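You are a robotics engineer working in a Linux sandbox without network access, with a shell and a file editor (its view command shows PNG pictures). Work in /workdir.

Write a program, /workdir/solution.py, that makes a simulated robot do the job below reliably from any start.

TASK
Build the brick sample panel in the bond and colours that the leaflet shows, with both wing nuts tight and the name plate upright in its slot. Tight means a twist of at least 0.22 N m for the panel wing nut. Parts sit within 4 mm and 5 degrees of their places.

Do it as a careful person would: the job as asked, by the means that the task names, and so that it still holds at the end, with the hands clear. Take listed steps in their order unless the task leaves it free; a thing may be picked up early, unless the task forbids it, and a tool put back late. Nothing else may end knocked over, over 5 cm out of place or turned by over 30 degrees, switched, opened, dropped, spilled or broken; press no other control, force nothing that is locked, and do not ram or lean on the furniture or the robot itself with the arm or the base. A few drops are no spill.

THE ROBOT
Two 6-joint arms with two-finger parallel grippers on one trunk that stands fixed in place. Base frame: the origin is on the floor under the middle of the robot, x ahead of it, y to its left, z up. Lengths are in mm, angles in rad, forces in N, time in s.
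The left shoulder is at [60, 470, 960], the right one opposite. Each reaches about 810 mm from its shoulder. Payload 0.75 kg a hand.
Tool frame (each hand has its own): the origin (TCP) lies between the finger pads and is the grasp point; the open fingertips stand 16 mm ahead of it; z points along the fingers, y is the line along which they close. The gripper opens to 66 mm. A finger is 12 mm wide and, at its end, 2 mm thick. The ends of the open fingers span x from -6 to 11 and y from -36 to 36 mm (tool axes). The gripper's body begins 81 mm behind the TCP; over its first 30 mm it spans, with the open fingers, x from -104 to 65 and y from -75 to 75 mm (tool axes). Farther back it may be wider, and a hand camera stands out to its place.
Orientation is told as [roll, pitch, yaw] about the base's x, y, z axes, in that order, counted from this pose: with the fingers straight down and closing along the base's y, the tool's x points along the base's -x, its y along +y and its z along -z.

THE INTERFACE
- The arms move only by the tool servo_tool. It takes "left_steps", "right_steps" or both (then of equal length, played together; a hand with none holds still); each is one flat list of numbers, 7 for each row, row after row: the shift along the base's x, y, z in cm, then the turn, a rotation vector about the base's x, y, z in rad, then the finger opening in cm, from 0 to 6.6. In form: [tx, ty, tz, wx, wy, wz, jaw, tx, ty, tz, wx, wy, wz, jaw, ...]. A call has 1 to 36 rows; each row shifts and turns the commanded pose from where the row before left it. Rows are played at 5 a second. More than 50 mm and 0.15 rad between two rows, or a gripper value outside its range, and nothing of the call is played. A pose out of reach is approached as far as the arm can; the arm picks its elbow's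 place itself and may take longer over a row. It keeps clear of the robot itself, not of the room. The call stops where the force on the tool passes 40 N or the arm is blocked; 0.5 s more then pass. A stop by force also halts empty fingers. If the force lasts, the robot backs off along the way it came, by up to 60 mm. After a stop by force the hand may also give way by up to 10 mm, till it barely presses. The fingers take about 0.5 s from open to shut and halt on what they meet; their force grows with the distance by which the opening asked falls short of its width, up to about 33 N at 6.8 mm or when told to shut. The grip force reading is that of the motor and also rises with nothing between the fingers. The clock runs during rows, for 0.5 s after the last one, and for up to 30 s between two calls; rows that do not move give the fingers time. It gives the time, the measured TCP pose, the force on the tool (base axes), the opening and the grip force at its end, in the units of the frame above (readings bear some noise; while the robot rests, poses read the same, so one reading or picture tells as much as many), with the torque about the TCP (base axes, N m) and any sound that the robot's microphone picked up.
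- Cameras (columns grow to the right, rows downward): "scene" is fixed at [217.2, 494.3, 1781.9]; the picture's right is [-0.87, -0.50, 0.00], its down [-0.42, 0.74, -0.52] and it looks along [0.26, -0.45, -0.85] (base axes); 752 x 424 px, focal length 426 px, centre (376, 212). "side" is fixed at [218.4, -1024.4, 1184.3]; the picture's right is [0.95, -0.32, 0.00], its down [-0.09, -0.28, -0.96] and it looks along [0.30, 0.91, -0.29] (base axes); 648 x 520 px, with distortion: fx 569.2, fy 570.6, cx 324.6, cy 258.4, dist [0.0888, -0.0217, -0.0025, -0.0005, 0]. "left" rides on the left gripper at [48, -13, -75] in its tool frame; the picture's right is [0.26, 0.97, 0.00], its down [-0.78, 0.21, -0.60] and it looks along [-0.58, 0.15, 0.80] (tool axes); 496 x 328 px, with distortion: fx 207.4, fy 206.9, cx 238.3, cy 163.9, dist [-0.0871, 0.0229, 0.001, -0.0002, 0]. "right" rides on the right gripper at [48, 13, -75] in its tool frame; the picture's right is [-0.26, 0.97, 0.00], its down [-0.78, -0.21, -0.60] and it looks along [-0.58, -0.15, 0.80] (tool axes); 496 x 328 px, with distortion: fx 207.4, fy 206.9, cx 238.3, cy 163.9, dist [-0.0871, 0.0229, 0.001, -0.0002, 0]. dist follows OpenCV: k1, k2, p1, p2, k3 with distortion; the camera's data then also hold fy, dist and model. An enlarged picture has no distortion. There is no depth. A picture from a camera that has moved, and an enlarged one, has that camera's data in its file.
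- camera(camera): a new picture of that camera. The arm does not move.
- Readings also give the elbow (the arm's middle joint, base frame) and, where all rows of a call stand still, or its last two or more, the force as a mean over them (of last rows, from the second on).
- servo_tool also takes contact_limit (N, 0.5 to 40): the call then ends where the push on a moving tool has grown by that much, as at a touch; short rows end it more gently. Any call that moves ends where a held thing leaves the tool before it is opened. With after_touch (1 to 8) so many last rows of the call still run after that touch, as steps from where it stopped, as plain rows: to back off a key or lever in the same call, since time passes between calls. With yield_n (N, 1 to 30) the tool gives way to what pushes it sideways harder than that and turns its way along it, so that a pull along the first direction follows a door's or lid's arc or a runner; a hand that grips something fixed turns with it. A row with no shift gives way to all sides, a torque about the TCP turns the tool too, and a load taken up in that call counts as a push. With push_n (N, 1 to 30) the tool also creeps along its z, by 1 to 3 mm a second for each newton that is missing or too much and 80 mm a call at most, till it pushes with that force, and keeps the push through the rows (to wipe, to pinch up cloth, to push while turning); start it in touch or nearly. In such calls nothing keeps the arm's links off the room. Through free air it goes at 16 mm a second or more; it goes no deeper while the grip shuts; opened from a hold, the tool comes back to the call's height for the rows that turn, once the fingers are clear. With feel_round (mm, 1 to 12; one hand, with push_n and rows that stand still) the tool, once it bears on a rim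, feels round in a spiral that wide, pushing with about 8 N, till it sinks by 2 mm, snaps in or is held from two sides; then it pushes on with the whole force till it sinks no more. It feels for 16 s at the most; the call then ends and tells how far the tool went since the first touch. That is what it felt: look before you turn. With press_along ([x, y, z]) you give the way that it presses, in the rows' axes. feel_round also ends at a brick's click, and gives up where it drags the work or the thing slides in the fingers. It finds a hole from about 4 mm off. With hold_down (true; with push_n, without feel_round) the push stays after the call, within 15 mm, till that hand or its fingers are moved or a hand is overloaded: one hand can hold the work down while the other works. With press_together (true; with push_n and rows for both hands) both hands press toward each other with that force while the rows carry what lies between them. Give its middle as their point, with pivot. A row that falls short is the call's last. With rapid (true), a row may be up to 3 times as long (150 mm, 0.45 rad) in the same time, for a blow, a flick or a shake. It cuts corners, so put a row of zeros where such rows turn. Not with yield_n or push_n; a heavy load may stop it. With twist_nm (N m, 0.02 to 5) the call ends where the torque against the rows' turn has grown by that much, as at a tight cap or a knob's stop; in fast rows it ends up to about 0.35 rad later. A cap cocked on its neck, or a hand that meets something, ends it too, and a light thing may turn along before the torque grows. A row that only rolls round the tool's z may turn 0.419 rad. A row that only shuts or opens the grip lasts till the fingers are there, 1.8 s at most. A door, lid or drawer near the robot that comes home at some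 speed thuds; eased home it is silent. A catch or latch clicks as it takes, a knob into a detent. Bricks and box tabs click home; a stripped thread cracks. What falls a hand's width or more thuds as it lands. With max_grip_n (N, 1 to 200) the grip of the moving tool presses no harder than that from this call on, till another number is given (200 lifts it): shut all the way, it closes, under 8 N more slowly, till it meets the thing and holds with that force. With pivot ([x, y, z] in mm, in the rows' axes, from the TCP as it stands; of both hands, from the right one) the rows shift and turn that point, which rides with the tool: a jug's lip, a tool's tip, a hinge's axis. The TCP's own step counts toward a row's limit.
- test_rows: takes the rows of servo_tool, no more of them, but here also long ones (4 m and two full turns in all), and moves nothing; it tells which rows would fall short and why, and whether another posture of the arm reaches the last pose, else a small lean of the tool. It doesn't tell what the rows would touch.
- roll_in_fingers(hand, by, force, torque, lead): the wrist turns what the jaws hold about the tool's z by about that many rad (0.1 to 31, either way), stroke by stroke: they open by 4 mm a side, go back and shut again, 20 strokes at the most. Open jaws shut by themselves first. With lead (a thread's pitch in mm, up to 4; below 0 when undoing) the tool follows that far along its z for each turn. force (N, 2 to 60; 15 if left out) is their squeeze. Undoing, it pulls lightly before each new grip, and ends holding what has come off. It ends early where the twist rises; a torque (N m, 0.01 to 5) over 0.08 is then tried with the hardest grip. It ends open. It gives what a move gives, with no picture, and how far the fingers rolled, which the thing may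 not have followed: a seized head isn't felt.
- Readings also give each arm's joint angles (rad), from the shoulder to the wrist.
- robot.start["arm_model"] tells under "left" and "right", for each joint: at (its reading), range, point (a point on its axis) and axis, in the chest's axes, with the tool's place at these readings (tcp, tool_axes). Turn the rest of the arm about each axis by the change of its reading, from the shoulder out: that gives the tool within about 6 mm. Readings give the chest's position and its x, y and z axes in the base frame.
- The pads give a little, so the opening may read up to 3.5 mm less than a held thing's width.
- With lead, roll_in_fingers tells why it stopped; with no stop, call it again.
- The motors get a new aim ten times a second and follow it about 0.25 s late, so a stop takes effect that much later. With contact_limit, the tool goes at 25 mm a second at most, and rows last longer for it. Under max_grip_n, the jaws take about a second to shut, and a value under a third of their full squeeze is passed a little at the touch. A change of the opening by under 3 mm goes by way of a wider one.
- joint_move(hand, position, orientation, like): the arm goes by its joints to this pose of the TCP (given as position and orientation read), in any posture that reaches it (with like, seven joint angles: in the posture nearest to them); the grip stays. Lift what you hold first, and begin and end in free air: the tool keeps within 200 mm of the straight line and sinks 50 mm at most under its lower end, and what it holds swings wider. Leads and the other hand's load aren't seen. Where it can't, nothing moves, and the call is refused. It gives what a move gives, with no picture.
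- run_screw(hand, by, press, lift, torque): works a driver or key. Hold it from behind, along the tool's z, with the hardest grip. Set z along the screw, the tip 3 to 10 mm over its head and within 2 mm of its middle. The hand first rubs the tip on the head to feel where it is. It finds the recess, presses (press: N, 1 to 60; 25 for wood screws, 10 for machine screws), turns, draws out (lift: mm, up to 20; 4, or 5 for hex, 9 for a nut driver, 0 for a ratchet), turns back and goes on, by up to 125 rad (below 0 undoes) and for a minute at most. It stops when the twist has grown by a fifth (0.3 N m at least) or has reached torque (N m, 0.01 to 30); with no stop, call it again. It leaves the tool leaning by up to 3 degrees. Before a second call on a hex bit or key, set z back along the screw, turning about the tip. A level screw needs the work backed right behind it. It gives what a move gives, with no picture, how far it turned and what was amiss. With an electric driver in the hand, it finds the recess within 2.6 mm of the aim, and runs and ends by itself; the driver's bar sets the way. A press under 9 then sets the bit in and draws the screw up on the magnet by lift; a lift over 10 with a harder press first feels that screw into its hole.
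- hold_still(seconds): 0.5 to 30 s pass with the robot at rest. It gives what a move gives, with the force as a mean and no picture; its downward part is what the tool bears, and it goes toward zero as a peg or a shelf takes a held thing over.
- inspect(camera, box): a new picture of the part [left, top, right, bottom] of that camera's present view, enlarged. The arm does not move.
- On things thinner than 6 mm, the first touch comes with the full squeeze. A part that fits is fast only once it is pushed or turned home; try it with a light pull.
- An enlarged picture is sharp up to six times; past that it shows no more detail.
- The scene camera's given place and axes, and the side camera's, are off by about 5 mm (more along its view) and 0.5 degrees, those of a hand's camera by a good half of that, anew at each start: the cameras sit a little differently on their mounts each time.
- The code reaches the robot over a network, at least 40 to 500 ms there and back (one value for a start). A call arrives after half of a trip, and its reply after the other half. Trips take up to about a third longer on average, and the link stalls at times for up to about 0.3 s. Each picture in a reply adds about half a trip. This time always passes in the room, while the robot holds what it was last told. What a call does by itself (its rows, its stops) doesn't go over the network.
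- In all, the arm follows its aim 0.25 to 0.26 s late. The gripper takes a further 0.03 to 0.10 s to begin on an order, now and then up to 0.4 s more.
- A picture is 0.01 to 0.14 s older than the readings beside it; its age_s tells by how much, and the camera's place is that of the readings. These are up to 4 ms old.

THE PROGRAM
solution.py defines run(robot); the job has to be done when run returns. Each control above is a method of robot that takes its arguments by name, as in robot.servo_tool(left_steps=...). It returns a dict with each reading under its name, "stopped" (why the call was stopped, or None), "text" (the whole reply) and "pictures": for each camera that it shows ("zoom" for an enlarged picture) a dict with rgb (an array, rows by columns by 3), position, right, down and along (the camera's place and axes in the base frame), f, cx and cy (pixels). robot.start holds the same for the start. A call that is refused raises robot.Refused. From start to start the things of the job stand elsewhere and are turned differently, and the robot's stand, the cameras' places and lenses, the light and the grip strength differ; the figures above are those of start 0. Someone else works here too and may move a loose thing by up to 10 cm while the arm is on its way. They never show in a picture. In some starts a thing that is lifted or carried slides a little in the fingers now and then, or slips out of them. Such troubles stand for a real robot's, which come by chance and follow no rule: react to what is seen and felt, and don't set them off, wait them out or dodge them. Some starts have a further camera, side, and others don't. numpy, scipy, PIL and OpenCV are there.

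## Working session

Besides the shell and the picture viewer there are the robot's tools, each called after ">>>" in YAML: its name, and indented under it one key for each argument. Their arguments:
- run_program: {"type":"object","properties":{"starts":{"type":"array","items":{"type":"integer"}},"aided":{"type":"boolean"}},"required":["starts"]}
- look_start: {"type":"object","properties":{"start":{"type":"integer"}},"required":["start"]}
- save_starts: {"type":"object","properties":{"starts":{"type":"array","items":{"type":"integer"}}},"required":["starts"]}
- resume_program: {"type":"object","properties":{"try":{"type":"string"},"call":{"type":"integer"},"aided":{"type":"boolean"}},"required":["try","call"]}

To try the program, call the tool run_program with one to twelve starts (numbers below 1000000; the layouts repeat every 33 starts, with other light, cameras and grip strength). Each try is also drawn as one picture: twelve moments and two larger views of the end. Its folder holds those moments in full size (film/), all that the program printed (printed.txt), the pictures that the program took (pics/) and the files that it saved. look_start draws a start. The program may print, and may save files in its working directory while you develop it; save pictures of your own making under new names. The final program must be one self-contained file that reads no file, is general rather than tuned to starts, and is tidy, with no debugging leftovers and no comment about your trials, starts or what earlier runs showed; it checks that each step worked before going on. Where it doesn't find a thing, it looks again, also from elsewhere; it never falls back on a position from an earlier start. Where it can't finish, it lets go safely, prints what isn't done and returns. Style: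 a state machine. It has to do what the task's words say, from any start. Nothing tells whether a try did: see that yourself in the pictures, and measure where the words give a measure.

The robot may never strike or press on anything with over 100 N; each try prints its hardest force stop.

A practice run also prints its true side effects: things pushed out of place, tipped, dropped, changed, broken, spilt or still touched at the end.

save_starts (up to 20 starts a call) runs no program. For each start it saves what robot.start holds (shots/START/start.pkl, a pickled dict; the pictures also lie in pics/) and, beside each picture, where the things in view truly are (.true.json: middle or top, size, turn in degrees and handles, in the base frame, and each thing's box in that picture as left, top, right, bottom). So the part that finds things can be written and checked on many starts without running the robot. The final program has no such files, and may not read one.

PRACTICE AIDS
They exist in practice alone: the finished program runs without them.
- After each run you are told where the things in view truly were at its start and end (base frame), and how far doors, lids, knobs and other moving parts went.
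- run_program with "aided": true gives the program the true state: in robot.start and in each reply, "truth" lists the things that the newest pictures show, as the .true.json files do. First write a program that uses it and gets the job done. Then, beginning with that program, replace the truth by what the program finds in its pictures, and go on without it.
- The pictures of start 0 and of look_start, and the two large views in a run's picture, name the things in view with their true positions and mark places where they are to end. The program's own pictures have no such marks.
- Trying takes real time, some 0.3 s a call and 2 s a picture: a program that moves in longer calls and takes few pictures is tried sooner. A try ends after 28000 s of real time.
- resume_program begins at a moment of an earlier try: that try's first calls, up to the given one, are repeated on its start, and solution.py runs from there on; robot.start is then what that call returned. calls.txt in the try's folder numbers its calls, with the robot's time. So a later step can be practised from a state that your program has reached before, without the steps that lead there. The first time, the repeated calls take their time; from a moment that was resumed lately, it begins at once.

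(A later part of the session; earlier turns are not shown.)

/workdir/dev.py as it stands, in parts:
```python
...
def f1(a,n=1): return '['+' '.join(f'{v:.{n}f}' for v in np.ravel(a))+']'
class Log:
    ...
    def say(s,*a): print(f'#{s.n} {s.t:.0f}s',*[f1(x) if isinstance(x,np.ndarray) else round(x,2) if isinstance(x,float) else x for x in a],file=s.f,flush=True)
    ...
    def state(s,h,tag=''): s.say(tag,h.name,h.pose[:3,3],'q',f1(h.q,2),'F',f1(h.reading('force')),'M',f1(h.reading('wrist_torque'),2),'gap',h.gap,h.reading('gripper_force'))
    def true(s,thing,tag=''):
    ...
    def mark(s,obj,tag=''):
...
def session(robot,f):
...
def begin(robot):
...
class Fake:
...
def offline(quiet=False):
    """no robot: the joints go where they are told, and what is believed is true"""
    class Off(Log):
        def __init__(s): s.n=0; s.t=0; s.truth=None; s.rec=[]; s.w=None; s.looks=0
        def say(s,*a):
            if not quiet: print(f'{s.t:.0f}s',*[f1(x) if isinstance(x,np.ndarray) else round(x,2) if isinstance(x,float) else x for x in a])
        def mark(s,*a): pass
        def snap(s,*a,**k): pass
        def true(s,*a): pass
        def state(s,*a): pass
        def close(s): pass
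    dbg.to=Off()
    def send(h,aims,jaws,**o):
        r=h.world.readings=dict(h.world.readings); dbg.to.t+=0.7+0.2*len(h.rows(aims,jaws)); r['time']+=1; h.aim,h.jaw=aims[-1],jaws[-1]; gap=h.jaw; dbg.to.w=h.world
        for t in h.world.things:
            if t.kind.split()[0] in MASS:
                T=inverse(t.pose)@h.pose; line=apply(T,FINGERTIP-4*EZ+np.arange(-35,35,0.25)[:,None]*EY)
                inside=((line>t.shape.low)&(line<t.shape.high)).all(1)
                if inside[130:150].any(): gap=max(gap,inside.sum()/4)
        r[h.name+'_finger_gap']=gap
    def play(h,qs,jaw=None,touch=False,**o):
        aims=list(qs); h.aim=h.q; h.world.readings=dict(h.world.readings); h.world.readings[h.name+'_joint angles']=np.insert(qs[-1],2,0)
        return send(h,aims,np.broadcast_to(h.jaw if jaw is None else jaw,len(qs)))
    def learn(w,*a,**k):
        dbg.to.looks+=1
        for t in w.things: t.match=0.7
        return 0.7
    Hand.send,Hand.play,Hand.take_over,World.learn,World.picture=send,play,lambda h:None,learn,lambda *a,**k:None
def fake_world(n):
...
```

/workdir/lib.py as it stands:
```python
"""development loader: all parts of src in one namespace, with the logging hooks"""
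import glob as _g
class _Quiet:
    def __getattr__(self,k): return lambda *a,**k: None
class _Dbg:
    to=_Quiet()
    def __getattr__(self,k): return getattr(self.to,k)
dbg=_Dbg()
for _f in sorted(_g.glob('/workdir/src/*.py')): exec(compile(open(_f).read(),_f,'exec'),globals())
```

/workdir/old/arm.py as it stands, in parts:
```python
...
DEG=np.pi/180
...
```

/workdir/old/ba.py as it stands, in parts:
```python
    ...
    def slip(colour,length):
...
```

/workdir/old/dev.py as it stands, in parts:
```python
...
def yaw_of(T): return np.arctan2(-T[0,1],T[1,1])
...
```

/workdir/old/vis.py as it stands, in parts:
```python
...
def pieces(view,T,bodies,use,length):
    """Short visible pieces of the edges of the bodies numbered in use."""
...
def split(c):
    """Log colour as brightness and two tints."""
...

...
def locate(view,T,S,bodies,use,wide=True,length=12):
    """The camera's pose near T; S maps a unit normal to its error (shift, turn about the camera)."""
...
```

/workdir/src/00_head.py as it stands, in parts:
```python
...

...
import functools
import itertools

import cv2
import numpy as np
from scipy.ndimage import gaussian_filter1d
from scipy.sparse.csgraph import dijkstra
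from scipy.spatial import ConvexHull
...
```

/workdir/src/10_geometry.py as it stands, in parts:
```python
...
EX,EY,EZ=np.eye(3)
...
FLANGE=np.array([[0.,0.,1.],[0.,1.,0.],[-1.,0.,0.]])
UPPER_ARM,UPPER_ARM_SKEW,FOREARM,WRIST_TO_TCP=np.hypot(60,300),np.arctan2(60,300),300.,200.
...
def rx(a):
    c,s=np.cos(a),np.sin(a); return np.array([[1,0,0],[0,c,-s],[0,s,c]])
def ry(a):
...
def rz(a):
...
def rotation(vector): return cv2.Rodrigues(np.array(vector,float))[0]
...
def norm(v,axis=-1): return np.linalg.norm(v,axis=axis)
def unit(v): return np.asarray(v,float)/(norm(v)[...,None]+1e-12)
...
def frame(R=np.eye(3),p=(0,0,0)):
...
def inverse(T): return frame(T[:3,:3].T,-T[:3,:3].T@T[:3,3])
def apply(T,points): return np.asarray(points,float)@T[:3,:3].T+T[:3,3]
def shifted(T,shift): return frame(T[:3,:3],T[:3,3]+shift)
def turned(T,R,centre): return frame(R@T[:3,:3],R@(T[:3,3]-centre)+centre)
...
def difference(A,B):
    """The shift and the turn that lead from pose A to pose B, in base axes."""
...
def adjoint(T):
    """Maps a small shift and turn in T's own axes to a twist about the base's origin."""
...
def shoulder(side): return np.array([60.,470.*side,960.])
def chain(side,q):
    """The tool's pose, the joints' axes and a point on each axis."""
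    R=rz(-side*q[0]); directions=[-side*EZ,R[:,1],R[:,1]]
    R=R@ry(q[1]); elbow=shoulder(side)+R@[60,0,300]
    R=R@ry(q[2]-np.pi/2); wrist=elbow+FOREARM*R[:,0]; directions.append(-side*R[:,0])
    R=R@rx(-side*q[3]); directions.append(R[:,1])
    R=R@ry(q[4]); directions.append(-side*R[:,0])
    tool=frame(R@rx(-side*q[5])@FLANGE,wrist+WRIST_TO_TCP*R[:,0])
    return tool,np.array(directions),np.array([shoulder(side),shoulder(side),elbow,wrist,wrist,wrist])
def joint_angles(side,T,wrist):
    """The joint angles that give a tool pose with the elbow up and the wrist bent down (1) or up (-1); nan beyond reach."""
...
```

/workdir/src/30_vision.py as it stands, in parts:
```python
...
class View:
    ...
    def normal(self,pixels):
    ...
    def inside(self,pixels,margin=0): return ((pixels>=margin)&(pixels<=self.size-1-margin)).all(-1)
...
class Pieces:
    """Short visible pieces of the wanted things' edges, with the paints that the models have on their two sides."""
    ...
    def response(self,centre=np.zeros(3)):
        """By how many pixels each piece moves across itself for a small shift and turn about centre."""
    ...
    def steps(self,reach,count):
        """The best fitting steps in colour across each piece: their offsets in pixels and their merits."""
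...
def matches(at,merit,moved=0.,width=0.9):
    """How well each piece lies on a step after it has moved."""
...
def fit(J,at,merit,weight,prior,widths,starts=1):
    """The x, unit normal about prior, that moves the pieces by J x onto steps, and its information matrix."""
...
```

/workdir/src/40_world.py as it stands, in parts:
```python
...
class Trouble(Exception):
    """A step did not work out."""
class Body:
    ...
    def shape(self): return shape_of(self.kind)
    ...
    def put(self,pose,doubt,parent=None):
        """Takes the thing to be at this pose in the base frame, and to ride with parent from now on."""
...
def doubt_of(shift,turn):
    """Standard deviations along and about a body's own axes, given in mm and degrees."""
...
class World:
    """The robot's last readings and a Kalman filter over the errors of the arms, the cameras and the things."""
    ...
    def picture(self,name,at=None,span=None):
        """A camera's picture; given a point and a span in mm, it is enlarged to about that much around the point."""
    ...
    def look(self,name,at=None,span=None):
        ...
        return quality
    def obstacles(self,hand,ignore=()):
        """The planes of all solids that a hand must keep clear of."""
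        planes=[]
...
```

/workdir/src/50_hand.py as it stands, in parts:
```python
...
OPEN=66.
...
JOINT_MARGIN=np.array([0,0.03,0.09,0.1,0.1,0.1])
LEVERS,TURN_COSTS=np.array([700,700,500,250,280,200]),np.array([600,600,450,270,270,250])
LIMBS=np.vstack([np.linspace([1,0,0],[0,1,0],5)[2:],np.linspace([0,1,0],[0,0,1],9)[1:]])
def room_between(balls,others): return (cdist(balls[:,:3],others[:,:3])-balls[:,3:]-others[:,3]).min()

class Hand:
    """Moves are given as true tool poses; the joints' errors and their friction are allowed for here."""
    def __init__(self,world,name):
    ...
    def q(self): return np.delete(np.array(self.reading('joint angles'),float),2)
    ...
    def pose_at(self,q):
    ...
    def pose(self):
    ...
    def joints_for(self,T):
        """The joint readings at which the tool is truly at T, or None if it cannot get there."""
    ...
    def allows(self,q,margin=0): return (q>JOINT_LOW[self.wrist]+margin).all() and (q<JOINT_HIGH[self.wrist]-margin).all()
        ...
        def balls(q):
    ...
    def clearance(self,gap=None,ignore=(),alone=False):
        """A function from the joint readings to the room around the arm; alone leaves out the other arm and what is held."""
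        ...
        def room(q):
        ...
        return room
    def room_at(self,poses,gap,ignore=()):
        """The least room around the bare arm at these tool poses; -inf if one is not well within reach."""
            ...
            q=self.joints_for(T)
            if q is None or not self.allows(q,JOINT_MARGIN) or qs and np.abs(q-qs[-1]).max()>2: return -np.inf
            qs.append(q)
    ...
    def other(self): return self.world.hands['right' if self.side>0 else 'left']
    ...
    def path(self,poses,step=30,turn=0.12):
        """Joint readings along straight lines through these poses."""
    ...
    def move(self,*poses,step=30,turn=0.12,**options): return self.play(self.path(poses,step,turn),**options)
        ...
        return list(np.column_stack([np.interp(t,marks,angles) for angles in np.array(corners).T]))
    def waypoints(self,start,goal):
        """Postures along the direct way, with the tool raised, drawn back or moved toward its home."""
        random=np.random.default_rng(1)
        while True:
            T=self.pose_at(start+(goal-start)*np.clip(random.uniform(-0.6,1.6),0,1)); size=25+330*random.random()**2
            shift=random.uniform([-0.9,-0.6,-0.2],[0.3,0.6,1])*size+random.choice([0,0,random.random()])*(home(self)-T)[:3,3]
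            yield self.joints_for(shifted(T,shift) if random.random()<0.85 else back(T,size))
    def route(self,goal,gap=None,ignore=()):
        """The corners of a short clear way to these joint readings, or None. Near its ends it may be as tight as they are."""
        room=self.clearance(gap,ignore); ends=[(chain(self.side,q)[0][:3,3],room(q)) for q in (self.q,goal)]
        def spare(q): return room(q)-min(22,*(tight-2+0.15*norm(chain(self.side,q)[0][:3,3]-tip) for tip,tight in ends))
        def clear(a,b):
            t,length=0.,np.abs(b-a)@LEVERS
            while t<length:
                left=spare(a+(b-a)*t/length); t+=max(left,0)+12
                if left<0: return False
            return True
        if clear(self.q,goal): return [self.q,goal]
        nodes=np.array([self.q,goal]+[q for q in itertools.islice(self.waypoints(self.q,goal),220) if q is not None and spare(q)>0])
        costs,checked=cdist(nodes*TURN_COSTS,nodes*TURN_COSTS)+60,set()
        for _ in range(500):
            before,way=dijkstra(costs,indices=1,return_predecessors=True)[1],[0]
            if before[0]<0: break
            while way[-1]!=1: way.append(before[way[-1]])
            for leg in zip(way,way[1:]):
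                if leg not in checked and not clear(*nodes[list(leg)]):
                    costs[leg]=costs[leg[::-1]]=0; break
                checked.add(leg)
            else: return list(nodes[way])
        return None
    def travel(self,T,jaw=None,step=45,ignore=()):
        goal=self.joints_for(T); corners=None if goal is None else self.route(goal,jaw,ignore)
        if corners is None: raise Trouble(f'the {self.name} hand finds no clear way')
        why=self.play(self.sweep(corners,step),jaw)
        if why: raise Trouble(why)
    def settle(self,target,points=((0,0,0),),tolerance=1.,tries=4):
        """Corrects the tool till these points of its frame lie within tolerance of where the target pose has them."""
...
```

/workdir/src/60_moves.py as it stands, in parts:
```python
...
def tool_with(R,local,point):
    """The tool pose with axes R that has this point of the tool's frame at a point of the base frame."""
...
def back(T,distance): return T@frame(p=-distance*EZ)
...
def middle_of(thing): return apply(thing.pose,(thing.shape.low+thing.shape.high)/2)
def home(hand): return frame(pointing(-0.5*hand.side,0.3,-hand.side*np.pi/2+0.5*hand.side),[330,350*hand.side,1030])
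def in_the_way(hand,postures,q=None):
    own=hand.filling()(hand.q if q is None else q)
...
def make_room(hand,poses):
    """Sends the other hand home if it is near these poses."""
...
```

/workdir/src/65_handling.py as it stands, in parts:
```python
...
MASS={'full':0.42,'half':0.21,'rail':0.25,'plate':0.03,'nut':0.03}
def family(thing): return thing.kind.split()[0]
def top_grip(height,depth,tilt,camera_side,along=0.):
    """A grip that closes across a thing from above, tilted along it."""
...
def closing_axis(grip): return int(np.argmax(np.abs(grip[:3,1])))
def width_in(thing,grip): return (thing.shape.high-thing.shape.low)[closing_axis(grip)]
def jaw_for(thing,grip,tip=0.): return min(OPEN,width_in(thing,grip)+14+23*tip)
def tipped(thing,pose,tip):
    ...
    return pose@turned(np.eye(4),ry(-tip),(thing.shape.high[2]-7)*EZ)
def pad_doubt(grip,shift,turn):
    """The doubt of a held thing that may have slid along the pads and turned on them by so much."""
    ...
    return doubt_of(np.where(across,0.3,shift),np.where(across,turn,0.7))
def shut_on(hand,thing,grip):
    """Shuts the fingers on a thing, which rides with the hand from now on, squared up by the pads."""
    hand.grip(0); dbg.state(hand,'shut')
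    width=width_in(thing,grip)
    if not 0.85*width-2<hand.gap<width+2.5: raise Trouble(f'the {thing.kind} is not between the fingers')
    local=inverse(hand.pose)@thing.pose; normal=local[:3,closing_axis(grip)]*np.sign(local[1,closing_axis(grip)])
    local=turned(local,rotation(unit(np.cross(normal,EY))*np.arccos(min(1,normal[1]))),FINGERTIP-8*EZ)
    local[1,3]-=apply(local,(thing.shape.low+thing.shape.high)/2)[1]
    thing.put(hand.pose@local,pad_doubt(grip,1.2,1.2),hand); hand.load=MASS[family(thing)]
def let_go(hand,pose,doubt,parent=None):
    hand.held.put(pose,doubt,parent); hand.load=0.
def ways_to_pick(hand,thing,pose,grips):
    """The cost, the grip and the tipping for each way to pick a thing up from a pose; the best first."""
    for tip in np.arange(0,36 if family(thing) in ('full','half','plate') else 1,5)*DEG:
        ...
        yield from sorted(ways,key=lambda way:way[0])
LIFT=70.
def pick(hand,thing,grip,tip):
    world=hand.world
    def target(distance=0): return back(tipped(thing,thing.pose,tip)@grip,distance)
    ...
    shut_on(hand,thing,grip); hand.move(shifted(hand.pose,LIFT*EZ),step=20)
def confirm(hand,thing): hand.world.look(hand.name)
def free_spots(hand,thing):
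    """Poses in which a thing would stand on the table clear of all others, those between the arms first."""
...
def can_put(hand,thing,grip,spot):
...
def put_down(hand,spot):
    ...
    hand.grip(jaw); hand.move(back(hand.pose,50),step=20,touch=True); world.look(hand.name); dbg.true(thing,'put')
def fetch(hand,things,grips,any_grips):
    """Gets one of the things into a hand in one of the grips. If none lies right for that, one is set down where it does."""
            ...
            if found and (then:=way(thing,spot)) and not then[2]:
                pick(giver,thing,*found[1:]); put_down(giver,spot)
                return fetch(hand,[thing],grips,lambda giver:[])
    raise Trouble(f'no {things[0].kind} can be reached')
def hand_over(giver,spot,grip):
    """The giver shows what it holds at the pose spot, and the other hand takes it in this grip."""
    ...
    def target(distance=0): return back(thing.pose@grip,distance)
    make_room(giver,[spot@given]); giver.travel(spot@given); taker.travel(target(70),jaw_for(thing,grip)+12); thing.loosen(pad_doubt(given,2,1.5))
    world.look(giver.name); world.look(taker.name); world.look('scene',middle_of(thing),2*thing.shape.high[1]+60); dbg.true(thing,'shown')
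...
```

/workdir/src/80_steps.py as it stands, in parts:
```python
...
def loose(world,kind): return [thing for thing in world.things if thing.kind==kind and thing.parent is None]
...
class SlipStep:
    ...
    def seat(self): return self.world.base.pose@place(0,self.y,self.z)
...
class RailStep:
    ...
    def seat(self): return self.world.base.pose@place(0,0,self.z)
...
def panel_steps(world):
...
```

```bash
cd /workdir; python3 - <<'E'
p='src/10_geometry.py'; s=open(p).read()
a=s.index('def chain'); b=s.index('def joint_angles')
s=s[:a]+'''def chain(side,q):
    """The tool's pose, the joints' axes and a point on each axis."""
    waist=rz(-side*q[0]); upper=waist@ry(q[1]); fore=upper@ry(q[2]-np.pi/2); rolled=fore@rx(-side*q[3]); bent=rolled@ry(q[4])
    root=shoulder(side); elbow=root+60*upper[:,0]+300*upper[:,2]; wrist=elbow+FOREARM*fore[:,0]
    tool=frame(bent@rx(-side*q[5])@FLANGE,wrist+WRIST_TO_TCP*bent[:,0])
    return tool,np.array([-side*EZ,waist[:,1],waist[:,1],-side*fore[:,0],rolled[:,1],-side*bent[:,0]]),np.array([root,root,elbow,wrist,wrist,wrist])
'''+s[b:]
s=s.replace("c,s=np.cos(a),np.sin(a); return np.array([[1,0,0]","c,s=math.cos(a),math.sin(a); return np.array([[1.,0,0]").replace("c,s=np.cos(a),np.sin(a)","c,s=math.cos(a),math.sin(a)")
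open(p,'w').write(s)
p='src/00_head.py'; s=open(p).read(); s=s.replace("import itertools\n","import itertools\nimport math\n"); open(p,'w').write(s)
p='src/50_hand.py'; s=open(p).read()
s=s.replace('''def room_between(balls,others): return (cdist(balls[:,:3],others[:,:3])-balls[:,3:]-others[:,3]).min()''','''def room_between(balls,others):
    """The least distance between two sets of balls."""
    squares=(balls[:,:3]**2).sum(1)[:,None]+(others[:,:3]**2).sum(1)-2*balls[:,:3]@others[:,:3].T
    return (np.sqrt(np.abs(squares))-balls[:,3:]-others[:,3]).min()''')
s=s.replace('''        def spare(q): return room(q)-min(22,*(tight-2+0.15*norm(chain(self.side,q)[0][:3,3]-tip) for tip,tight in ends))
''','''        def spare(q):
            here=chain(self.side,q)[0][:3,3]
            return room(q)-min(22,*(tight-2+0.15*math.dist(here,tip) for tip,tight in ends))
''')
s=s.replace('''        goal=self.joints_for(T); corners=None if goal is None else self.route(goal,jaw,ignore)
''','''        """Goes to a pose by a clear way; if there is none, the other hand, unless it holds something, goes home first."""
        goal=self.joints_for(T)
        if goal is None: raise Trouble(f'the {self.name} hand cannot reach a pose')
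        corners=self.route(goal,jaw,ignore)
        if corners is None and self.other.held is None and not at_home(self.other):
            self.other.follow(self.other.route(self.other.joints_for(home(self.other))),None,step); corners=self.route(goal,jaw,ignore)
        self.follow(corners,jaw,step)
    def follow(self,corners,jaw,step):
''')
open(p,'w').write(s)
p='src/60_moves.py'; s=open(p).read()
s=s.replace("def in_the_way","def at_home(hand): return norm(hand.pose[:3,3]-home(hand)[:3,3])<20\ndef in_the_way",1)
open(p,'w').write(s)
p='src/65_handling.py'; s=open(p).read()
s=s.replace("make_room(giver,[spot@given]); giver.travel(spot@given); taker.travel(target(70),jaw_for(thing,grip)+12); thing.loosen","jaw=jaw_for(thing,grip)+12; taker.travel(back(spot@grip,110),jaw); giver.travel(spot@given); taker.move(target(70)); thing.loosen")
open(p,'w').write(s)
E
cat > t1.py <<'E'
from dev import *
import sys,io,contextlib
route=Hand.route
def timed(h,goal,*a):
    t=time.time(); r=route(h,goal,*a)
    if time.time()-t>1 or r is None: print('ROUTE',h.name,f'{time.time()-t:.1f}s',r and len(r),f1(h.pose[:3,3],0),f1(h.q),'->',f1(h.pose_at(goal)[:3,3],0),f1(goal),'rooms',f1([h.clearance(*a)(q) for q in (h.q,goal)]))
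    return r
Hand.route=timed
for n in map(int,sys.argv[1:]):
    offline(); w,L,R=fake_world(n); t0=time.time(); out=io.StringIO(); err=''
    with contextlib.redirect_stdout(out):
        try:
            for step in panel_steps(w): print('STEP',step.name); step.fetch(); step.fit()
        except Trouble as e: err=f'{step.name}: {e}'; print(traceback.format_exc()[-700:])
    open(f'v/off{n}.txt','w').write(out.getvalue()); lines=out.getvalue().split('\n')
    print(n,w.base.pose[:2,3],f'{dbg.to.t:.0f}s cpu {time.time()-t0:.0f}','picks',sum(' pick ' in l for l in lines),'tips',[l.split()[-1] for l in lines if ' pick ' in l and not l.endswith(' 0.0')],'leans',[int(float(l.split()[2])+.5) for l in lines if 's lean' in l],err,flush=True)
E
export OMP_NUM_THREADS=1 OPENBLAS_NUM_THREADS=1; (python3 t1.py 1 > v/o1.txt 2>&1 &  python3 t1.py 2 > v/o2.txt 2>&1; wait); cat v/o1.txt v/o2.txt; grep -E "ROUTE|STEP" v/off1.txt v/off2.txt | cut -c8-
```

```text
1 [670. -60.] 287s cpu 61 picks 12 tips ['10.0'] leans [30, 16, 32, 26, 20, 34, 20] the rail on course 3: the right hand finds no clear way
2 [620. -10.] 149s cpu 51 picks 6 tips ['20.0'] leans [16, 14, 18, 20] the half red slip 3 of course 2: the left hand finds no clear way
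txt:STEP the full brown slip 1 of course 1
txt:ROUTE left 5.4s 4 [394 324 864] [0.1 0.2 2.1 0.7 0.9 1.3] -> [644 50 876] [0.6 1.1 0.6 0.3 0.8 1.9] rooms [57.0 4.6]
txt:STEP the full brown slip 2 of course 1
txt:ROUTE right 5.7s 4 [470 -424 866] [-0.1 0.4 1.8 0.4 1.1 1.2] -> [653 -169 880] [0.4 1.0 0.7 0.2 1.1 1.9] rooms [29.9 2.7]
txt:STEP the rail on course 1
txt:ROUTE right 1.2s 3 [479 -20 967] [1.0 0.6 1.7 -2.3 1.0 1.0] -> [669 -60 1055] [0.7 0.8 1.1 -2.2 0.4 0.6] rooms [125.7 18.8]
txt:STEP the half red slip 1 of course 2
txt:ROUTE left 1.6s 3 [583 266 867] [0.3 0.8 1.0 0.2 1.3 2.0] -> [637 96 940] [0.6 0.9 0.6 -0.2 1.0 2.2] rooms [32.2 5.0]
txt:STEP the full buff slip 2 of course 2
txt:ROUTE right 3.2s 3 [534 2 1032] [0.9 0.6 1.4 -2.1 0.7 0.6] -> [410 -477 838] [-0.3 0.5 1.9 0.6 1.3 0.7] rooms [58.3 27.9]
txt:ROUTE right 2.3s 3 [402 -440 862] [-0.3 0.4 2.0 0.7 1.3 0.8] -> [646 -78 937] [0.5 0.9 0.7 0.6 0.8 1.6] rooms [70.0 16.6]
txt:STEP the half red slip 3 of course 2
txt:ROUTE left 6.4s 4 [658 264 864] [0.2 1.0 0.6 0.5 1.3 1.5] -> [400 11 819] [0.8 0.7 1.4 0.6 0.7 2.0] rooms [19.6 22.4]
txt:STEP the rail on course 2
txt:STEP the full brown slip 1 of course 3
txt:ROUTE left 2.0s 3 [524 302 864] [0.1 0.5 1.5 0.6 1.1 1.4] -> [637 50 999] [0.6 0.9 0.5 0.2 0.9 1.9] rooms [21.8 5.2]
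txt:STEP the full brown slip 2 of course 3
txt:ROUTE right 5.4s 4 [527 -475 864] [-0.2 0.6 1.5 0.5 1.3 1.1] -> [650 -171 1004] [0.4 0.8 0.6 0.4 1.2 1.8] rooms [26.5 3.0]
txt:STEP the rail on course 3
txt:ROUTE right 3.5s None [400 -36 797] [0.8 0.7 1.5 0.6 0.6 1.9] -> [376 -58 966] [1.2 0.4 2.0 -2.2 1.2 1.0] rooms [3.1 74.3]
txt:STEP the full brown slip 1 of course 1
txt:ROUTE left 7.8s 4 [352 407 866] [-0.0 0.0 2.3 0.5 0.9 1.3] -> [606 98 880] [0.6 1.0 0.7 0.2 1.1 2.0] rooms [57.0 3.3]
txt:STEP the full brown slip 2 of course 1
txt:ROUTE right 2.5s 3 [416 -380 867] [0.2 0.2 2.0 0.2 0.9 1.6] -> [605 -116 882] [0.6 1.0 0.6 -0.0 1.2 2.1] rooms [40.0 2.5]
txt:STEP the rail on course 1
txt:ROUTE right 2.7s 4 [479 -20 967] [1.0 0.6 1.7 -2.3 1.0 1.0] -> [619 -10 1055] [0.8 0.8 1.1 -2.0 0.5 0.5] rooms [113.9 18.8]
txt:STEP the half red slip 1 of course 2
txt:ROUTE left 6.0s 4 [525 319 868] [0.3 0.6 1.4 0.0 1.2 1.9] -> [601 143 945] [0.6 0.9 0.5 -0.2 1.4 2.2] rooms [23.6 3.8]
txt:STEP the full buff slip 2 of course 2
txt:ROUTE right 1.4s 3 [484 52 1032] [1.1 0.7 1.3 -2.0 0.8 0.4] -> [338 -451 838] [-0.4 0.2 2.3 0.8 1.1 0.7] rooms [62.5 27.9]
txt:ROUTE right 4.9s 3 [338 -412 862] [-0.2 0.1 2.3 0.8 1.0 0.8] -> [601 -28 939] [0.6 0.9 0.7 0.5 0.9 1.8] rooms [69.6 16.1]
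txt:STEP the half red slip 3 of course 2
txt:ROUTE left 3.5s 3 [505 124 1011] [0.7 0.4 1.4 -0.3 0.9 0.6] -> [670 258 843] [0.2 0.9 0.9 0.6 1.0 1.3] rooms [103.1 24.6]
txt:ROUTE left 3.6s None [685 227 864] [0.2 1.1 0.6 0.5 1.1 1.5] -> [380 11 819] [0.8 0.7 1.5 0.6 0.7 2.0] rooms [13.7 14.9]
txt:ROUTE left 4.0s None [685 227 864] [0.2 1.1 0.6 0.5 1.1 1.5] -> [380 11 819] [0.8 0.7 1.5 0.6 0.7 2.0] rooms [13.7 14.9]
```

```bash
cd /workdir; python3 - <<'E'
p='src/50_hand.py'; s=open(p).read()
a=s.index('    def waypoints'); b=s.index('    def route')
s=s[:a]+'''    def waypoints(self,start,goal):
        """Postures beside both ends, and then along the direct way with the tool raised, drawn back or moved toward its home."""
        for q,x,y,z,size in itertools.product((start,goal),(-1,0),(-1,0,1),(0,1),(45,120)):
            if x or y or z: yield self.joints_for(shifted(self.pose_at(q),size*np.array([x,y,z])))
        random=np.random.default_rng(1)
        while True:
            T=self.pose_at(start+(goal-start)*np.clip(random.uniform(-0.4,1.4),0,1)); size=25+330*random.random()**2
            shift=random.uniform([-0.9,-0.6,-0.2],[0.3,0.6,1])*size+random.choice([0,0,random.random()])*(home(self)-T)[:3,3]
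            yield self.joints_for(shifted(T,shift) if random.random()<0.85 else back(T,size))
'''+s[b:]
a=s.index('        def clear(a,b)'); b=s.index('    def travel')
s=s[:a]+'''        def clear(a,b):
            length,unseen=np.abs(b-a)@LEVERS,[(0.,1.)]
            for low,high in unseen:
                if (high-low)*length>10:
                    middle=(low+high)/2; left=spare(a+(b-a)*middle); sure=(left+2)/length
                    if left<0: return False
                    unseen+=[(low,middle-sure),(middle+sure,high)]
            return True
        if clear(self.q,goal): return [self.q,goal]
        nodes,checked,waypoints=[self.q,goal],{(0,1):False},self.waypoints(self.q,goal)
        for count in (60,200):
            nodes+=[q for q in itertools.islice(waypoints,count) if q is not None and spare(q)>0]
            costs=cdist(nodes*TURN_COSTS[None],nodes*TURN_COSTS[None])+60
            for leg in (leg for leg in checked if not checked[leg]): costs[leg]=costs[leg[::-1]]=0
            for _ in range(5*count):
                before,way=dijkstra(costs,indices=1,return_predecessors=True)[1],[0]
                if before[0]<0: break
                while way[-1]!=1: way.append(before[way[-1]])
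                for leg in zip(way,way[1:]):
                    if leg not in checked: checked[leg]=clear(nodes[leg[0]],nodes[leg[1]])
                    if not checked[leg]:
                        costs[leg]=costs[leg[::-1]]=0; break
                else: return [nodes[number] for number in way]
        return None
'''+s[b:]
open(p,'w').write(s)
p='src/65_handling.py'; s=open(p).read()
s=s.replace("pick(giver,thing,*found[1:]); put_down(giver,spot)\n","pick(giver,thing,*found[1:]); put_down(giver,spot)\n                if giver is not hand: giver.travel(home(giver))\n")
open(p,'w').write(s)
E
export OMP_NUM_THREADS=1 OPENBLAS_NUM_THREADS=1; (python3 t1.py 1 > v/o1.txt 2>&1 &  python3 t1.py 2 > v/o2.txt 2>&1; wait); cat v/o1.txt v/o2.txt; grep -E "ROUTE" v/off1.txt v/off2.txt | cut -c8-
```

```text
1 [670. -60.] 482s cpu 33 picks 19 tips ['10.0'] leans [30, 16, 32, 26, 20, 34, 20, 30, 32, 22] 
2 [620. -10.] 456s cpu 38 picks 17 tips ['20.0'] leans [16, 14, 18, 20, 16, 16, 16, 12, 24, 12] 
```

```bash
cd /workdir; export OMP_NUM_THREADS=1 OPENBLAS_NUM_THREADS=1; (python3 t1.py 0 3 4 5 6 7 8 9 10 > v/o1.txt 2>&1 &  python3 t1.py 11 12 13 14 15 16 17 18 19 > v/o2.txt 2>&1; wait); cat v/o1.txt v/o2.txt; grep -E "ROUTE" v/off*.txt | cut -c6- | head -20
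```

```text
0 [670. -60.] 138s cpu 12 picks 5 tips [] leans [30, 16, 32, 26] the half red slip 3 of course 2: no half red can be reached
3 [620. -10.] 415s cpu 30 picks 16 tips [] leans [16, 14, 18, 20, 16, 16, 16, 12, 24, 12] the rail on course 4: no rail can be reached
4 [670. -60.] 138s cpu 11 picks 5 tips [] leans [30, 16, 32, 26] the half red slip 3 of course 2: no half red can be reached
5 [620. -10.] 470s cpu 32 picks 18 tips [] leans [16, 14, 18, 20, 16, 16, 16, 12, 24, 12] 
6 [620. -10.] 459s cpu 35 picks 17 tips ['5.0'] leans [16, 14, 18, 20, 16, 16, 16, 12, 24, 12] 
7 [620. -10.] 455s cpu 32 picks 17 tips [] leans [16, 14, 18, 20, 16, 16, 16, 12, 24, 12] 
8 [620. -10.] 147s cpu 14 picks 6 tips ['35.0'] leans [16, 14, 18, 20] the half red slip 3 of course 2: the half red is not between the fingers
9 [620. -10.] 414s cpu 29 picks 16 tips [] leans [16, 14, 18, 20, 16, 16, 16, 12, 24, 12] the rail on course 4: no rail can be reached
10 [620. -10.] 146s cpu 13 picks 6 tips ['30.0'] leans [16, 14, 18, 20] the half red slip 3 of course 2: the half red is not between the fingers
11 [620. -10.] 456s cpu 34 picks 17 tips ['5.0'] leans [16, 14, 18, 20, 16, 16, 16, 12, 24, 12] 
12 [620. -10.] 416s cpu 31 picks 16 tips ['25.0'] leans [16, 14, 18, 20, 16, 16, 16, 12, 24, 12] the rail on course 4: no rail can be reached
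13 [620. -10.] 454s cpu 32 picks 17 tips [] leans [16, 14, 18, 20, 16, 16, 16, 12, 24, 12] 
14 [620. -10.] 415s cpu 31 picks 16 tips [] leans [16, 14, 18, 20, 16, 16, 16, 12, 24, 12] the rail on course 4: no rail can be reached
15 [620. -10.] 453s cpu 32 picks 17 tips [] leans [16, 14, 18, 20, 16, 16, 16, 12, 24, 18] 
16 [620. -60.] 456s cpu 31 picks 17 tips ['15.0'] leans [16, 14, 20, 12, 12, 20, 16, 20, 20, 16] 
17 [670. -60.] 138s cpu 11 picks 5 tips [] leans [30, 16, 32, 26] the half red slip 3 of course 2: no half red can be reached
18 [620. -10.] 415s cpu 28 picks 16 tips [] leans [16, 14, 18, 20, 16, 16, 16, 12, 24, 12] the rail on course 4: no rail can be reached
19 [620. -10.] 457s cpu 30 picks 17 tips ['5.0'] leans [16, 14, 18, 36, 16, 16, 16, 12, 24, 12] 
```

```bash
cd /workdir; cat > t2.py <<'E'
from dev import *
import sys,lib
offline()
def astride(thing,R,anchor,hook):
    low,high=thing.shape.low,thing.shape.high
    P=np.array([[x,y,z] for x in (low[0],high[0]) for y in np.arange(low[1],high[1]+0.1,1.5) for z in np.arange(high[2],0,-1.5)])
    T=tool_with(R,FINGERTIP-hook*EZ,anchor); Q=apply(inverse(T),P); d=TIP_Z-Q[:,2]
    ins=(d>-2)&(np.abs(Q[:,0]-FINGERTIP[0])<7.4+0.17*d); y=Q[ins,1]
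    return T@frame(p=(y.max()+y.min())/2*EY),np.ptp(y)+8
for n in map(int,sys.argv[1:]):
    w,L,R=fake_world(n); slip=max(loose(w,'half red'),key=lambda t:t.pose[0,3]); rng=np.random.default_rng(0); out=[]
    lib.JOINT_MARGIN[2]=0.04
    for k in range(30000):
        tilt=rng.uniform(-60,80)*DEG; tip=rng.uniform(0,55)*DEG; tw=rng.uniform(-50,50)*DEG; cs=rng.choice([-1,1]); along=rng.uniform(-44,44)
        Rm=rz(tw)@ry(-tip)@top_grip(57,15,-tilt,cs)[:3,:3]; mis=np.arccos(abs(Rm[0,1]))
        if mis>55*DEG or L.joints_for(slip.pose@tool_with(Rm,FINGERTIP,np.array([-5,along,50]))) is None: continue
        G,jaw=astride(slip,Rm,np.array([10,along,57]),9); T=slip.pose@G
        if jaw>66: continue
        room=L.room_at([T,back(T,30)],jaw,[slip])
        if room>0: out.append([mis/DEG,tilt/DEG,tip/DEG,tw/DEG,cs,along,jaw,room])
    print(n,slip.pose[:2,3],round(yaw_of(slip.pose)/DEG),len(out)); print(np.array(sorted(out)[:7]).round(0))
E
export OMP_NUM_THREADS=1 OPENBLAS_NUM_THREADS=1; (python3 t2.py 0 4 8 > v/o1.txt 2>&1 &  python3 t2.py 17 10 12 > v/o2.txt 2>&1; wait); cat v/o1.txt v/o2.txt
```

```text
0 [745. 181.] -34 0
[]
4 [754. 235.] 22 195
[[15. 54.  9. 12.  1. 42. 33.  3.]
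 [15. 61. 11. 11.  1. 38. 34.  2.]
 [16. 43. 12. 11.  1. 37. 34.  4.]
 [17. 44. 14. 10. -1. 29. 35.  7.]
 [18. 51. 15. 10.  1. 25. 36.  2.]
 [18. 61. 11. 15.  1. 36. 36.  1.]
 [19. 43. 13. 13. -1. 29. 36.  7.]]
8 [711. 185.] -6 95
[[27. 24. 26.  9. -1. 32. 37. 13.]
 [28. 23. 25. 11. -1. 35. 38. 15.]
 [28. 34. 27.  9.  1. 41. 38.  3.]
 [29. 30. 28.  8. -1. 14. 38.  7.]
 [29. 15. 29.  1. -1. 28. 37.  1.]
 [29. 37. 21. 21. -1. 13. 41.  2.]
 [30. 44. 23. 19. -1. 33. 41.  8.]]
17 [759. 215.] -35 7
[[ 47.  -9.  47.   3.  -1. -38.  50.   0.]
 [ 48. -17.  48.   0.   1. -44.  50.   0.]
 [ 48.  -2.  48.   8.   1. -39.  52.   2.]
 [ 49. -12.  48.   8.   1. -40.  53.   3.]
 [ 49.   4.  48.  12.  -1. -42.  52.   2.]
 [ 54.  27.  48.  30.   1. -41.  57.   1.]
 [ 54.  23.  46.  32.  -1. -29.  61.   2.]]
10 [719. 249.] -11 910
[[28. 23. 25. 11. -1. 35. 38. 14.]
 [28. 25. 25. 12. -1.  6. 38. 13.]
 [28. 22. 27.  7.  1. 32. 38. 11.]
 [28.  2. 28.  1. -1. 26. 36. 15.]
 [28. 17. 28.  3. -1.  1. 37. 11.]
 [28. 12. 28.  4. -1. -6. 37. 13.]
 [28.  3. 28. -2. -1.  8. 37. 14.]]
12 [696. 270.] -37 1806
[[ 16. -24.  14.  -6.  -1.   7.  33.   0.]
 [ 17. -26.  17.  -2.  -1.  17.  33.   3.]
 [ 17. -19.  15.  -9.  -1.   9.  34.  13.]
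 [ 17. -26.  14. -10.  -1.   9.  34.   3.]
 [ 18. -28.  10. -15.  -1.  13.  35.   6.]
 [ 18. -40.  17.  -7.  -1.  37.  34.   9.]
 [ 18. -24.  15. -11.  -1.   7.  35.   6.]]
```

```bash
cd /workdir; cat > t2.py <<'E'
from dev import *
import sys,lib
from scipy.optimize import differential_evolution
offline()
def astride(thing,R,anchor,hook,P):
    T=tool_with(R,FINGERTIP-hook*EZ,anchor); Q=apply(inverse(T),P); d=TIP_Z-Q[:,2]
    ins=(d>-2)&(np.abs(Q[:,0]-FINGERTIP[0])<7.4+0.17*d); y=Q[ins,1]
    return T@frame(p=(y.max()+y.min())/2*EY),np.ptp(y)+7
for n in map(int,sys.argv[1:]):
    w,L,R=fake_world(n); slip=max(loose(w,'half red'),key=lambda t:t.pose[0,3]); plate=loose(w,'plate')
    lib.JOINT_MARGIN[2]=0.03; low,high=slip.shape.low,slip.shape.high
    P=np.array([[x,y,z] for x in (low[0],high[0]) for y in np.arange(low[1],high[1]+0.1,1.5) for z in np.arange(high[2],0,-1.5)])
    for ignore in ([slip],[slip]+plate):
      for cs in (1,-1):
        def f(v,show=False):
            tilt,tip,tw=v[:3]*DEG; along=v[3]
            Rm=rz(tw)@ry(-tip)@top_grip(57,15,-tilt,cs)[:3,:3]; mis=np.arccos(abs(Rm[0,1]))
            G,jaw=astride(slip,Rm,np.array([10,along,57]),8,P); T=slip.pose@G
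            d=norm(T[:3,3]-200*T[:3,2]-shoulder(1))
            if d>596.5: return 100+d-596
            room=L.room_at([T],min(jaw,66),ignore)
            if show: print(n,len(ignore),cs,f1(v,0),f'mis {mis/DEG:.0f} jaw {jaw:.0f} room {room:.1f}')
            return min(99,-min(room,4)+0.1*mis/DEG+max(0,jaw-66))
        r=differential_evolution(f,[(-60,80),(0,62),(-50,60),(-46,46)],maxiter=30,popsize=12,seed=1,polish=False); f(r.x,True)
E
export OMP_NUM_THREADS=1 OPENBLAS_NUM_THREADS=1; (python3 t2.py 0 > v/o1.txt 2>&1 &  python3 t2.py 17 > v/o2.txt 2>&1; wait); cat v/o1.txt v/o2.txt
```

```text
0 1 1 [1 48 4 -28] mis 49 jaw 49 room 6.4
0 1 -1 [7 48 11 -32] mis 49 jaw 51 room 4.0
0 2 1 [-10 48 -4 -21] mis 48 jaw 49 room 4.4
0 2 -1 [-11 48 -7 -23] mis 49 jaw 49 room 4.9
17 1 1 [-8 44 4 -44] mis 44 jaw 46 room 5.7
17 1 -1 [41 56 47 21] mis 67 jaw 78 room -inf
17 2 1 [-22 42 -12 -41] mis 43 jaw 45 room 6.2
17 2 -1 [41 56 47 21] mis 67 jaw 78 room -inf
```

```bash
cd /workdir; python3 - <<'E'
p='src/00_head.py'; s=open(p).read(); s=s.replace("from scipy.sparse","from scipy.optimize import differential_evolution\nfrom scipy.sparse"); open(p,'w').write(s)
p='src/30_vision.py'; s=open(p).read()
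s+='''def agreement(view,eye,scene,number,doubt):
    """How much a picture's edges speak for one thing of a scene if it may move within its doubt, and its pose then."""
    T=scene[number][1]; pieces=Pieces(view,eye,scene,[number])
    if len(pieces)<4: return 0.,T
    J=pieces.response()@adjoint(T)*doubt; spread=np.percentile(norm(J),90); at,merit=pieces.steps(int(np.clip(2.5*spread+2,4,30)),5)
    x,_=fit(J,at,merit,pieces.weight,np.zeros(6),[2,1.5,1.2,0.9,0.8],6 if spread>1.5 else 1); move=x*doubt
    return (matches(at,merit,J@x)-0.22)@pieces.weight-0.25*x@x,T@frame(rotation(move[3:]),move[:3])
'''
open(p,'w').write(s)
p='src/40_world.py'; s=open(p).read()
s=s.replace('''    def obstacles(self''','''    def locate(self,thing,poses,doubt,views):
        """Takes a thing to be near that one of the poses which the pictures, given by their cameras' names, bear out best."""
        number,scene,scores=self.things.index(thing),self.scene(),[]
        for pose in poses:
            scene[number]=thing.shape,pose
            scores.append(sum(agreement(view,self.cameras[name].pose,scene,number,doubt)[0] for name,view in views.items()))
        thing.put(poses[np.argmax(scores)],doubt,thing.parent); dbg.say('locate',thing.kind,np.array(scores))
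        seen=[]
        for name,view in views.items(): self.learn(name,view); seen.append(thing.match or 0)
        thing.match=max(seen)
    def obstacles(self''')
open(p,'w').write(s)
p='src/65_handling.py'; s=open(p).read()
a=s.index('def jaw_for'); b=s.index('def pad_doubt')
s=s[:a]+'''def skew_of(grip): return np.arccos(min(1,np.abs(grip[:3,1]).max()))
def pad_cover(thing,grip):
    """The least and the greatest y, in the tool's frame, of what lies of a thing between the pads."""
    grid=np.meshgrid(*(np.linspace(a,b,int((b-a)/1.5)+2) for a,b in zip(thing.shape.low,thing.shape.high)),sparse=True)
    x,y,z=(sum(row[axis]*grid[axis] for axis in range(3))+row[3] for row in inverse(grip)[:3])
    covered=y[(z<TIP_Z+2)&(np.abs(x-FINGERTIP[0])<7.4+0.17*(TIP_Z-z))]
    return (covered.min(),covered.max()) if len(covered) else (0.,0.)
def jaw_for(thing,grip):
    if skew_of(grip)<4*DEG: return min(OPEN,width_in(thing,grip)+14)
    return min(OPEN,2*np.abs(pad_cover(thing,grip)).max()+8)
'''+s[b:]
a=s.index('def shut_on'); b=s.index('def let_go')
s=s[:a]+'''def shut_on(hand,thing,grip):
    """Shuts the fingers on a thing, which rides with the hand from now on; the pads square it up as far as friction lets them."""
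    hand.grip(0); dbg.state(hand,'shut')
    width,skew=width_in(thing,grip),skew_of(grip)
    if not 0.85*width-2<hand.gap<(width+20*np.sin(skew))/np.cos(skew)+2.5: raise Trouble(f'the {thing.kind} is not between the fingers')
    local=inverse(hand.pose)@thing.pose; normal=local[:3,closing_axis(grip)]*np.sign(local[1,closing_axis(grip)])
    turn=unit(np.cross(normal,EY))*np.arccos(min(1,normal[1])); poses=[]
    for part in np.linspace(1,0,1 if skew<4*DEG else 2+int(skew/(8*DEG))):
        held=turned(local,rotation(part*turn),FINGERTIP-8*EZ-np.sign(normal[1])*skew*10*EY)
        poses.append(shifted(held,-np.mean(pad_cover(thing,inverse(held)))*EY))
    thing.put(hand.pose@poses[0],pad_doubt(grip,1.2,1.2),hand); hand.load=MASS[family(thing)]
    return poses
'''+s[b:]
a=s.index('def ways_to_pick'); b=s.index('def confirm')
s=s[:a]+'''def room_to_pick(hand,thing,pose,grip,lift=LIFT):
    T=pose@grip; return hand.room_at([T,back(T,30),back(T,60),shifted(T,lift*EZ)],jaw_for(thing,grip),[thing])
def rated_grips(hand,thing,pose,grips):
    """Those of the grips in which a thing can be picked up from a pose, with their costs; the best first."""
    rooms=[room_to_pick(hand,thing,pose,grip) for grip in grips]
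    return sorted([(0.5*rank-min(room,2),grip) for rank,(room,grip) in enumerate(zip(rooms,grips)) if room>-4],key=lambda rated:rated[0])
def skew_grip(hand,thing):
    """For a thing that is too far or too hemmed in for a square grip: the least skew one that hooks its far top edge, or None."""
    high,mass=thing.shape.high,MASS[family(thing)]; aside=min(high[1]-6,15/mass)
    def grip_of(v,camera_side):
        tilt,tip,twist,along=v; R=rz(twist)@ry(-tip)@top_grip(0,0,tilt,camera_side)[:3,:3]
        grip=tool_with(R,FINGERTIP-(8+max(0,high[2]/8-10*tip))*EZ,high*[1,0,1]+along*EY)
        return grip@frame(p=np.mean(pad_cover(thing,grip))*EY)
    def cost(v,camera_side):
        grip=grip_of(v,camera_side); T=thing.pose@grip; beyond=norm(back(T,WRIST_TO_TCP)[:3,3]-shoulder(hand.side))-592
        room=hand.room_at([T,back(T,35)],jaw_for(thing,grip),[thing],0.3) if beyond<8 else -np.inf
        return 0.1*np.arccos(abs(grip[0,1]))/DEG+0.05*mass*abs(v[3])+0.1*abs(v[0])+0.2*max(0,beyond)-np.clip(room,-30,4)
    limits=[(-1.1,1.1),(0,0.95),(-0.5,0.5),(-aside,aside)]
    found=[(differential_evolution(cost,limits,(side,),maxiter=22,popsize=9,seed=1,polish=False),side) for side in (1,-1)]
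    best,side=min(found,key=lambda result:result[0].fun); dbg.say('skew',best.x*[57,57,57,1],side,best.fun)
    return grip_of(best.x,side) if best.fun<8 else None
def pick(hand,thing,grip):
    world=hand.world
    def target(distance=0): return back(thing.pose@grip,distance)
    make_room(hand,[target(),target(80)]); dbg.say('pick',thing.kind,hand.name,thing.pose[:3,3],'z',grip[:3,2],'skew',skew_of(grip)/DEG)
    hand.travel(target(60),jaw_for(thing,grip)); confirm(hand,thing); dbg.true(thing,'seen')
    hand.move(target(30),step=25); world.look(hand.name); hand.settle(target(30),tolerance=1.2)
    hand.move(target(),step=15); hand.settle(target(),tolerance=1.5,tries=1); dbg.say('miss',difference(target(),hand.pose)[:3])
    poses=shut_on(hand,thing,grip); hand.move(lifted(hand),step=20)
    if len(poses)>1:
        views={hand.name:world.picture(hand.name),'scene':world.picture('scene',middle_of(thing),2*thing.shape.high[1]+80)}
        world.locate(thing,[hand.pose@pose for pose in poses],doubt_of(2,4),views); dbg.true(thing,'skew held'); dbg.say('skew',skew_of(inverse(thing.local))/DEG,thing.match)
def lifted(hand):
    """The tool's pose straight above, or a little nearer where the arm would be stretched too far."""
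    toward=unit((shoulder(hand.side)-hand.pose[:3,3])*[1,1,0])
    poses=[shifted(hand.pose,LIFT*EZ+nearer*toward) for nearer in range(0,30,3)]
    return next((T for T in poses if (q:=hand.joints_for(T)) is not None and hand.allows(q,JOINT_MARGIN/2)),poses[-1])
'''+s[b:]
s=s.replace("MASS={","LIFT=70.\nMASS={",1)
a=s.index('def fetch'); b=s.index('def hand_over')
s=s[:a]+'''def set_aside(hand,suits):
    """Puts the held thing down on a free spot, if it can be on one that suits."""
    thing=hand.held; spots=[spot for spot in itertools.islice(free_spots(hand,thing),80) if can_put(hand,thing,inverse(thing.local),spot)]
    if not spots: raise Trouble(f'there is no place to put the {thing.kind} down')
    put_down(hand,next(filter(suits,spots),spots[0]))
def fetch(hand,things,grips,any_grips):
    """Gets one of the things into a hand in one of the grips. If none lies right for that, one is first set down where it does."""
    for _ in range(3):
        ways=[(*rated,thing) for thing in things for rated in rated_grips(hand,thing,thing.pose,grips)]
        if ways:
            _,grip,thing=min(ways,key=lambda way:way[0])
            return pick(hand,thing,grip)
        giver,thing,grip=way_to_bring(hand.world,things,any_grips); pick(giver,thing,grip)
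        set_aside(giver,lambda spot:rated_grips(hand,thing,spot,grips))
        if giver is not hand: giver.travel(home(giver))
    raise Trouble(f'no {things[0].kind} comes within reach of the {hand.name} hand')
def way_to_bring(world,things,any_grips):
    """A hand, one of the things and a grip with which it can be brought to a free spot between the arms."""
    pairs=sorted(itertools.product(world.hands.values(),things),key=lambda pair:norm(pair[1].pose[:3,3]-shoulder(pair[0].side)))
    for hand,thing in pairs:
        spots=list(itertools.islice(free_spots(hand,thing),3))
        for _,grip in rated_grips(hand,thing,thing.pose,any_grips(hand)):
            if any(can_put(hand,thing,grip,spot) for spot in spots): return hand,thing,grip
    for hand,thing in pairs[:2]:
        grip=skew_grip(hand,thing)
        if grip is not None: return hand,thing,grip
    raise Trouble(f'no {things[0].kind} can be reached')
'''+s[b:]
open(p,'w').write(s)
p='src/50_hand.py'; s=open(p).read()
s=s.replace("def room_at(self,poses,gap,ignore=()):","def room_at(self,poses,gap,ignore=(),margin=1.):").replace("not self.allows(q,JOINT_MARGIN)","not self.allows(q,margin*JOINT_MARGIN)")
open(p,'w').write(s)
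p='dev.py'; s=open(p).read()
s=s.replace("    Hand.send,Hand.play,","    def locate(w,thing,poses,doubt,views): thing.put(poses[0],doubt,thing.parent); thing.match=0.7\n    World.locate=locate\n    Hand.send,Hand.play,")
s=s.replace("if inside[130:150].any(): gap=max(gap,inside.sum()/4)","if inside[90:190].any(): gap=max(gap,inside.sum()/4,20 if t.kind[:4]=='half' else 0)")
open(p,'w').write(s)
E
sed -i "s/'tips',\[l.split()\[-1\] for l in lines if ' pick ' in l and not l.endswith(' 0.0')\]/'skews',[l.split()[-1] for l in lines if ' pick ' in l and not l.endswith(' 0.0')]/" t1.py
export OMP_NUM_THREADS=1 OPENBLAS_NUM_THREADS=1; (python3 t1.py 0 3 4 8 > v/o1.txt 2>&1 &  python3 t1.py 17 10 12 14 > v/o2.txt 2>&1; wait); cat v/o1.txt v/o2.txt; grep -E "ROUTE|s skew \[" v/off{0,3,4,8,17,10,12,14}.txt | cut -c6- | head -20
```

```text
0 [670. -60.] 146s cpu 25 picks 6 skews ['43.04'] leans [30, 16, 32, 26] the half red slip 3 of course 2: the half red is not between the fingers
3 [620. -10.] 467s cpu 50 picks 18 skews ['7.9'] leans [16, 14, 18, 20, 16, 16, 16, 12, 24, 12] 
4 [670. -60.] 477s cpu 51 picks 18 skews ['12.8', '4.04'] leans [30, 16, 32, 26, 20, 34, 20, 30, 32, 22] 
8 [620. -10.] 456s cpu 42 picks 17 skews ['26.55'] leans [16, 14, 18, 20, 16, 16, 16, 12, 24, 12] 
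17 [670. -60.] 496s cpu 61 picks 19 skews ['43.61', '0.17'] leans [30, 16, 32, 26, 20, 32, 20, 30, 32, 22] 
10 [620. -10.] 456s cpu 50 picks 17 skews ['27.9'] leans [16, 14, 18, 20, 16, 16, 16, 12, 24, 12] 
12 [620. -10.] 469s cpu 70 picks 18 skews ['16.2', '7.81'] leans [16, 14, 18, 20, 16, 16, 16, 12, 24, 12] 
14 [620. -10.] 466s cpu 56 picks 18 skews ['4.64'] leans [16, 14, 18, 20, 16, 16, 16, 12, 24, 12] 
0.txt:138s skew [2.3 46.7 4.5 -14.5] 1 0.87
3.txt:415s skew [-5.6 7.7 -1.5 50.2] -1 1.68
4.txt:138s skew [-51.3 9.0 9.1 42.9] 1 -2.18
4.txt:418s skew [12.3 4.0 0.2 -51.3] -1 0.68
8.txt:139s skew [-34.5 22.9 13.6 27.9] -1 -0.99
17.txt:138s skew [7.8 43.3 3.2 -42.3] 1 0.82
17.txt:398s skew [-7.0 0.2 0.1 -0.4] -1 -3.97
10.txt:138s skew [-22.2 26.6 8.3 0.0] -1 -1.17
12.txt:139s skew [26.8 14.3 -7.6 15.8] -1 -2.17
12.txt:416s skew [-5.6 7.7 -1.0 59.7] -1 1.79
14.txt:414s skew [-25.9 4.6 0.1 7.9] -1 0.38
```

```bash
cd /workdir; cat > solution.py <<'E'
import sys; sys.path.insert(0,'/workdir')
from dev import *
def run(robot): session(robot,test)
def test(robot):
    w,L,R=begin(robot)
    for step in panel_steps(w):
        dbg.say('STEP',step.name); step.fetch(); dbg.mark(w,'fetched'); step.fit(); dbg.mark(w,'fitted')
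        t=[t for t in w.things if t.parent is w.base and t.kind==step.kind]
        t=min(t,key=lambda t:norm(t.pose[:3,3]-step.seat()[:3,3])); d=difference(step.seat(),t.pose)
        if norm(d[:3])>4.5 or norm(d[3:])>5*DEG: return
E
```

```text
(no output)
```

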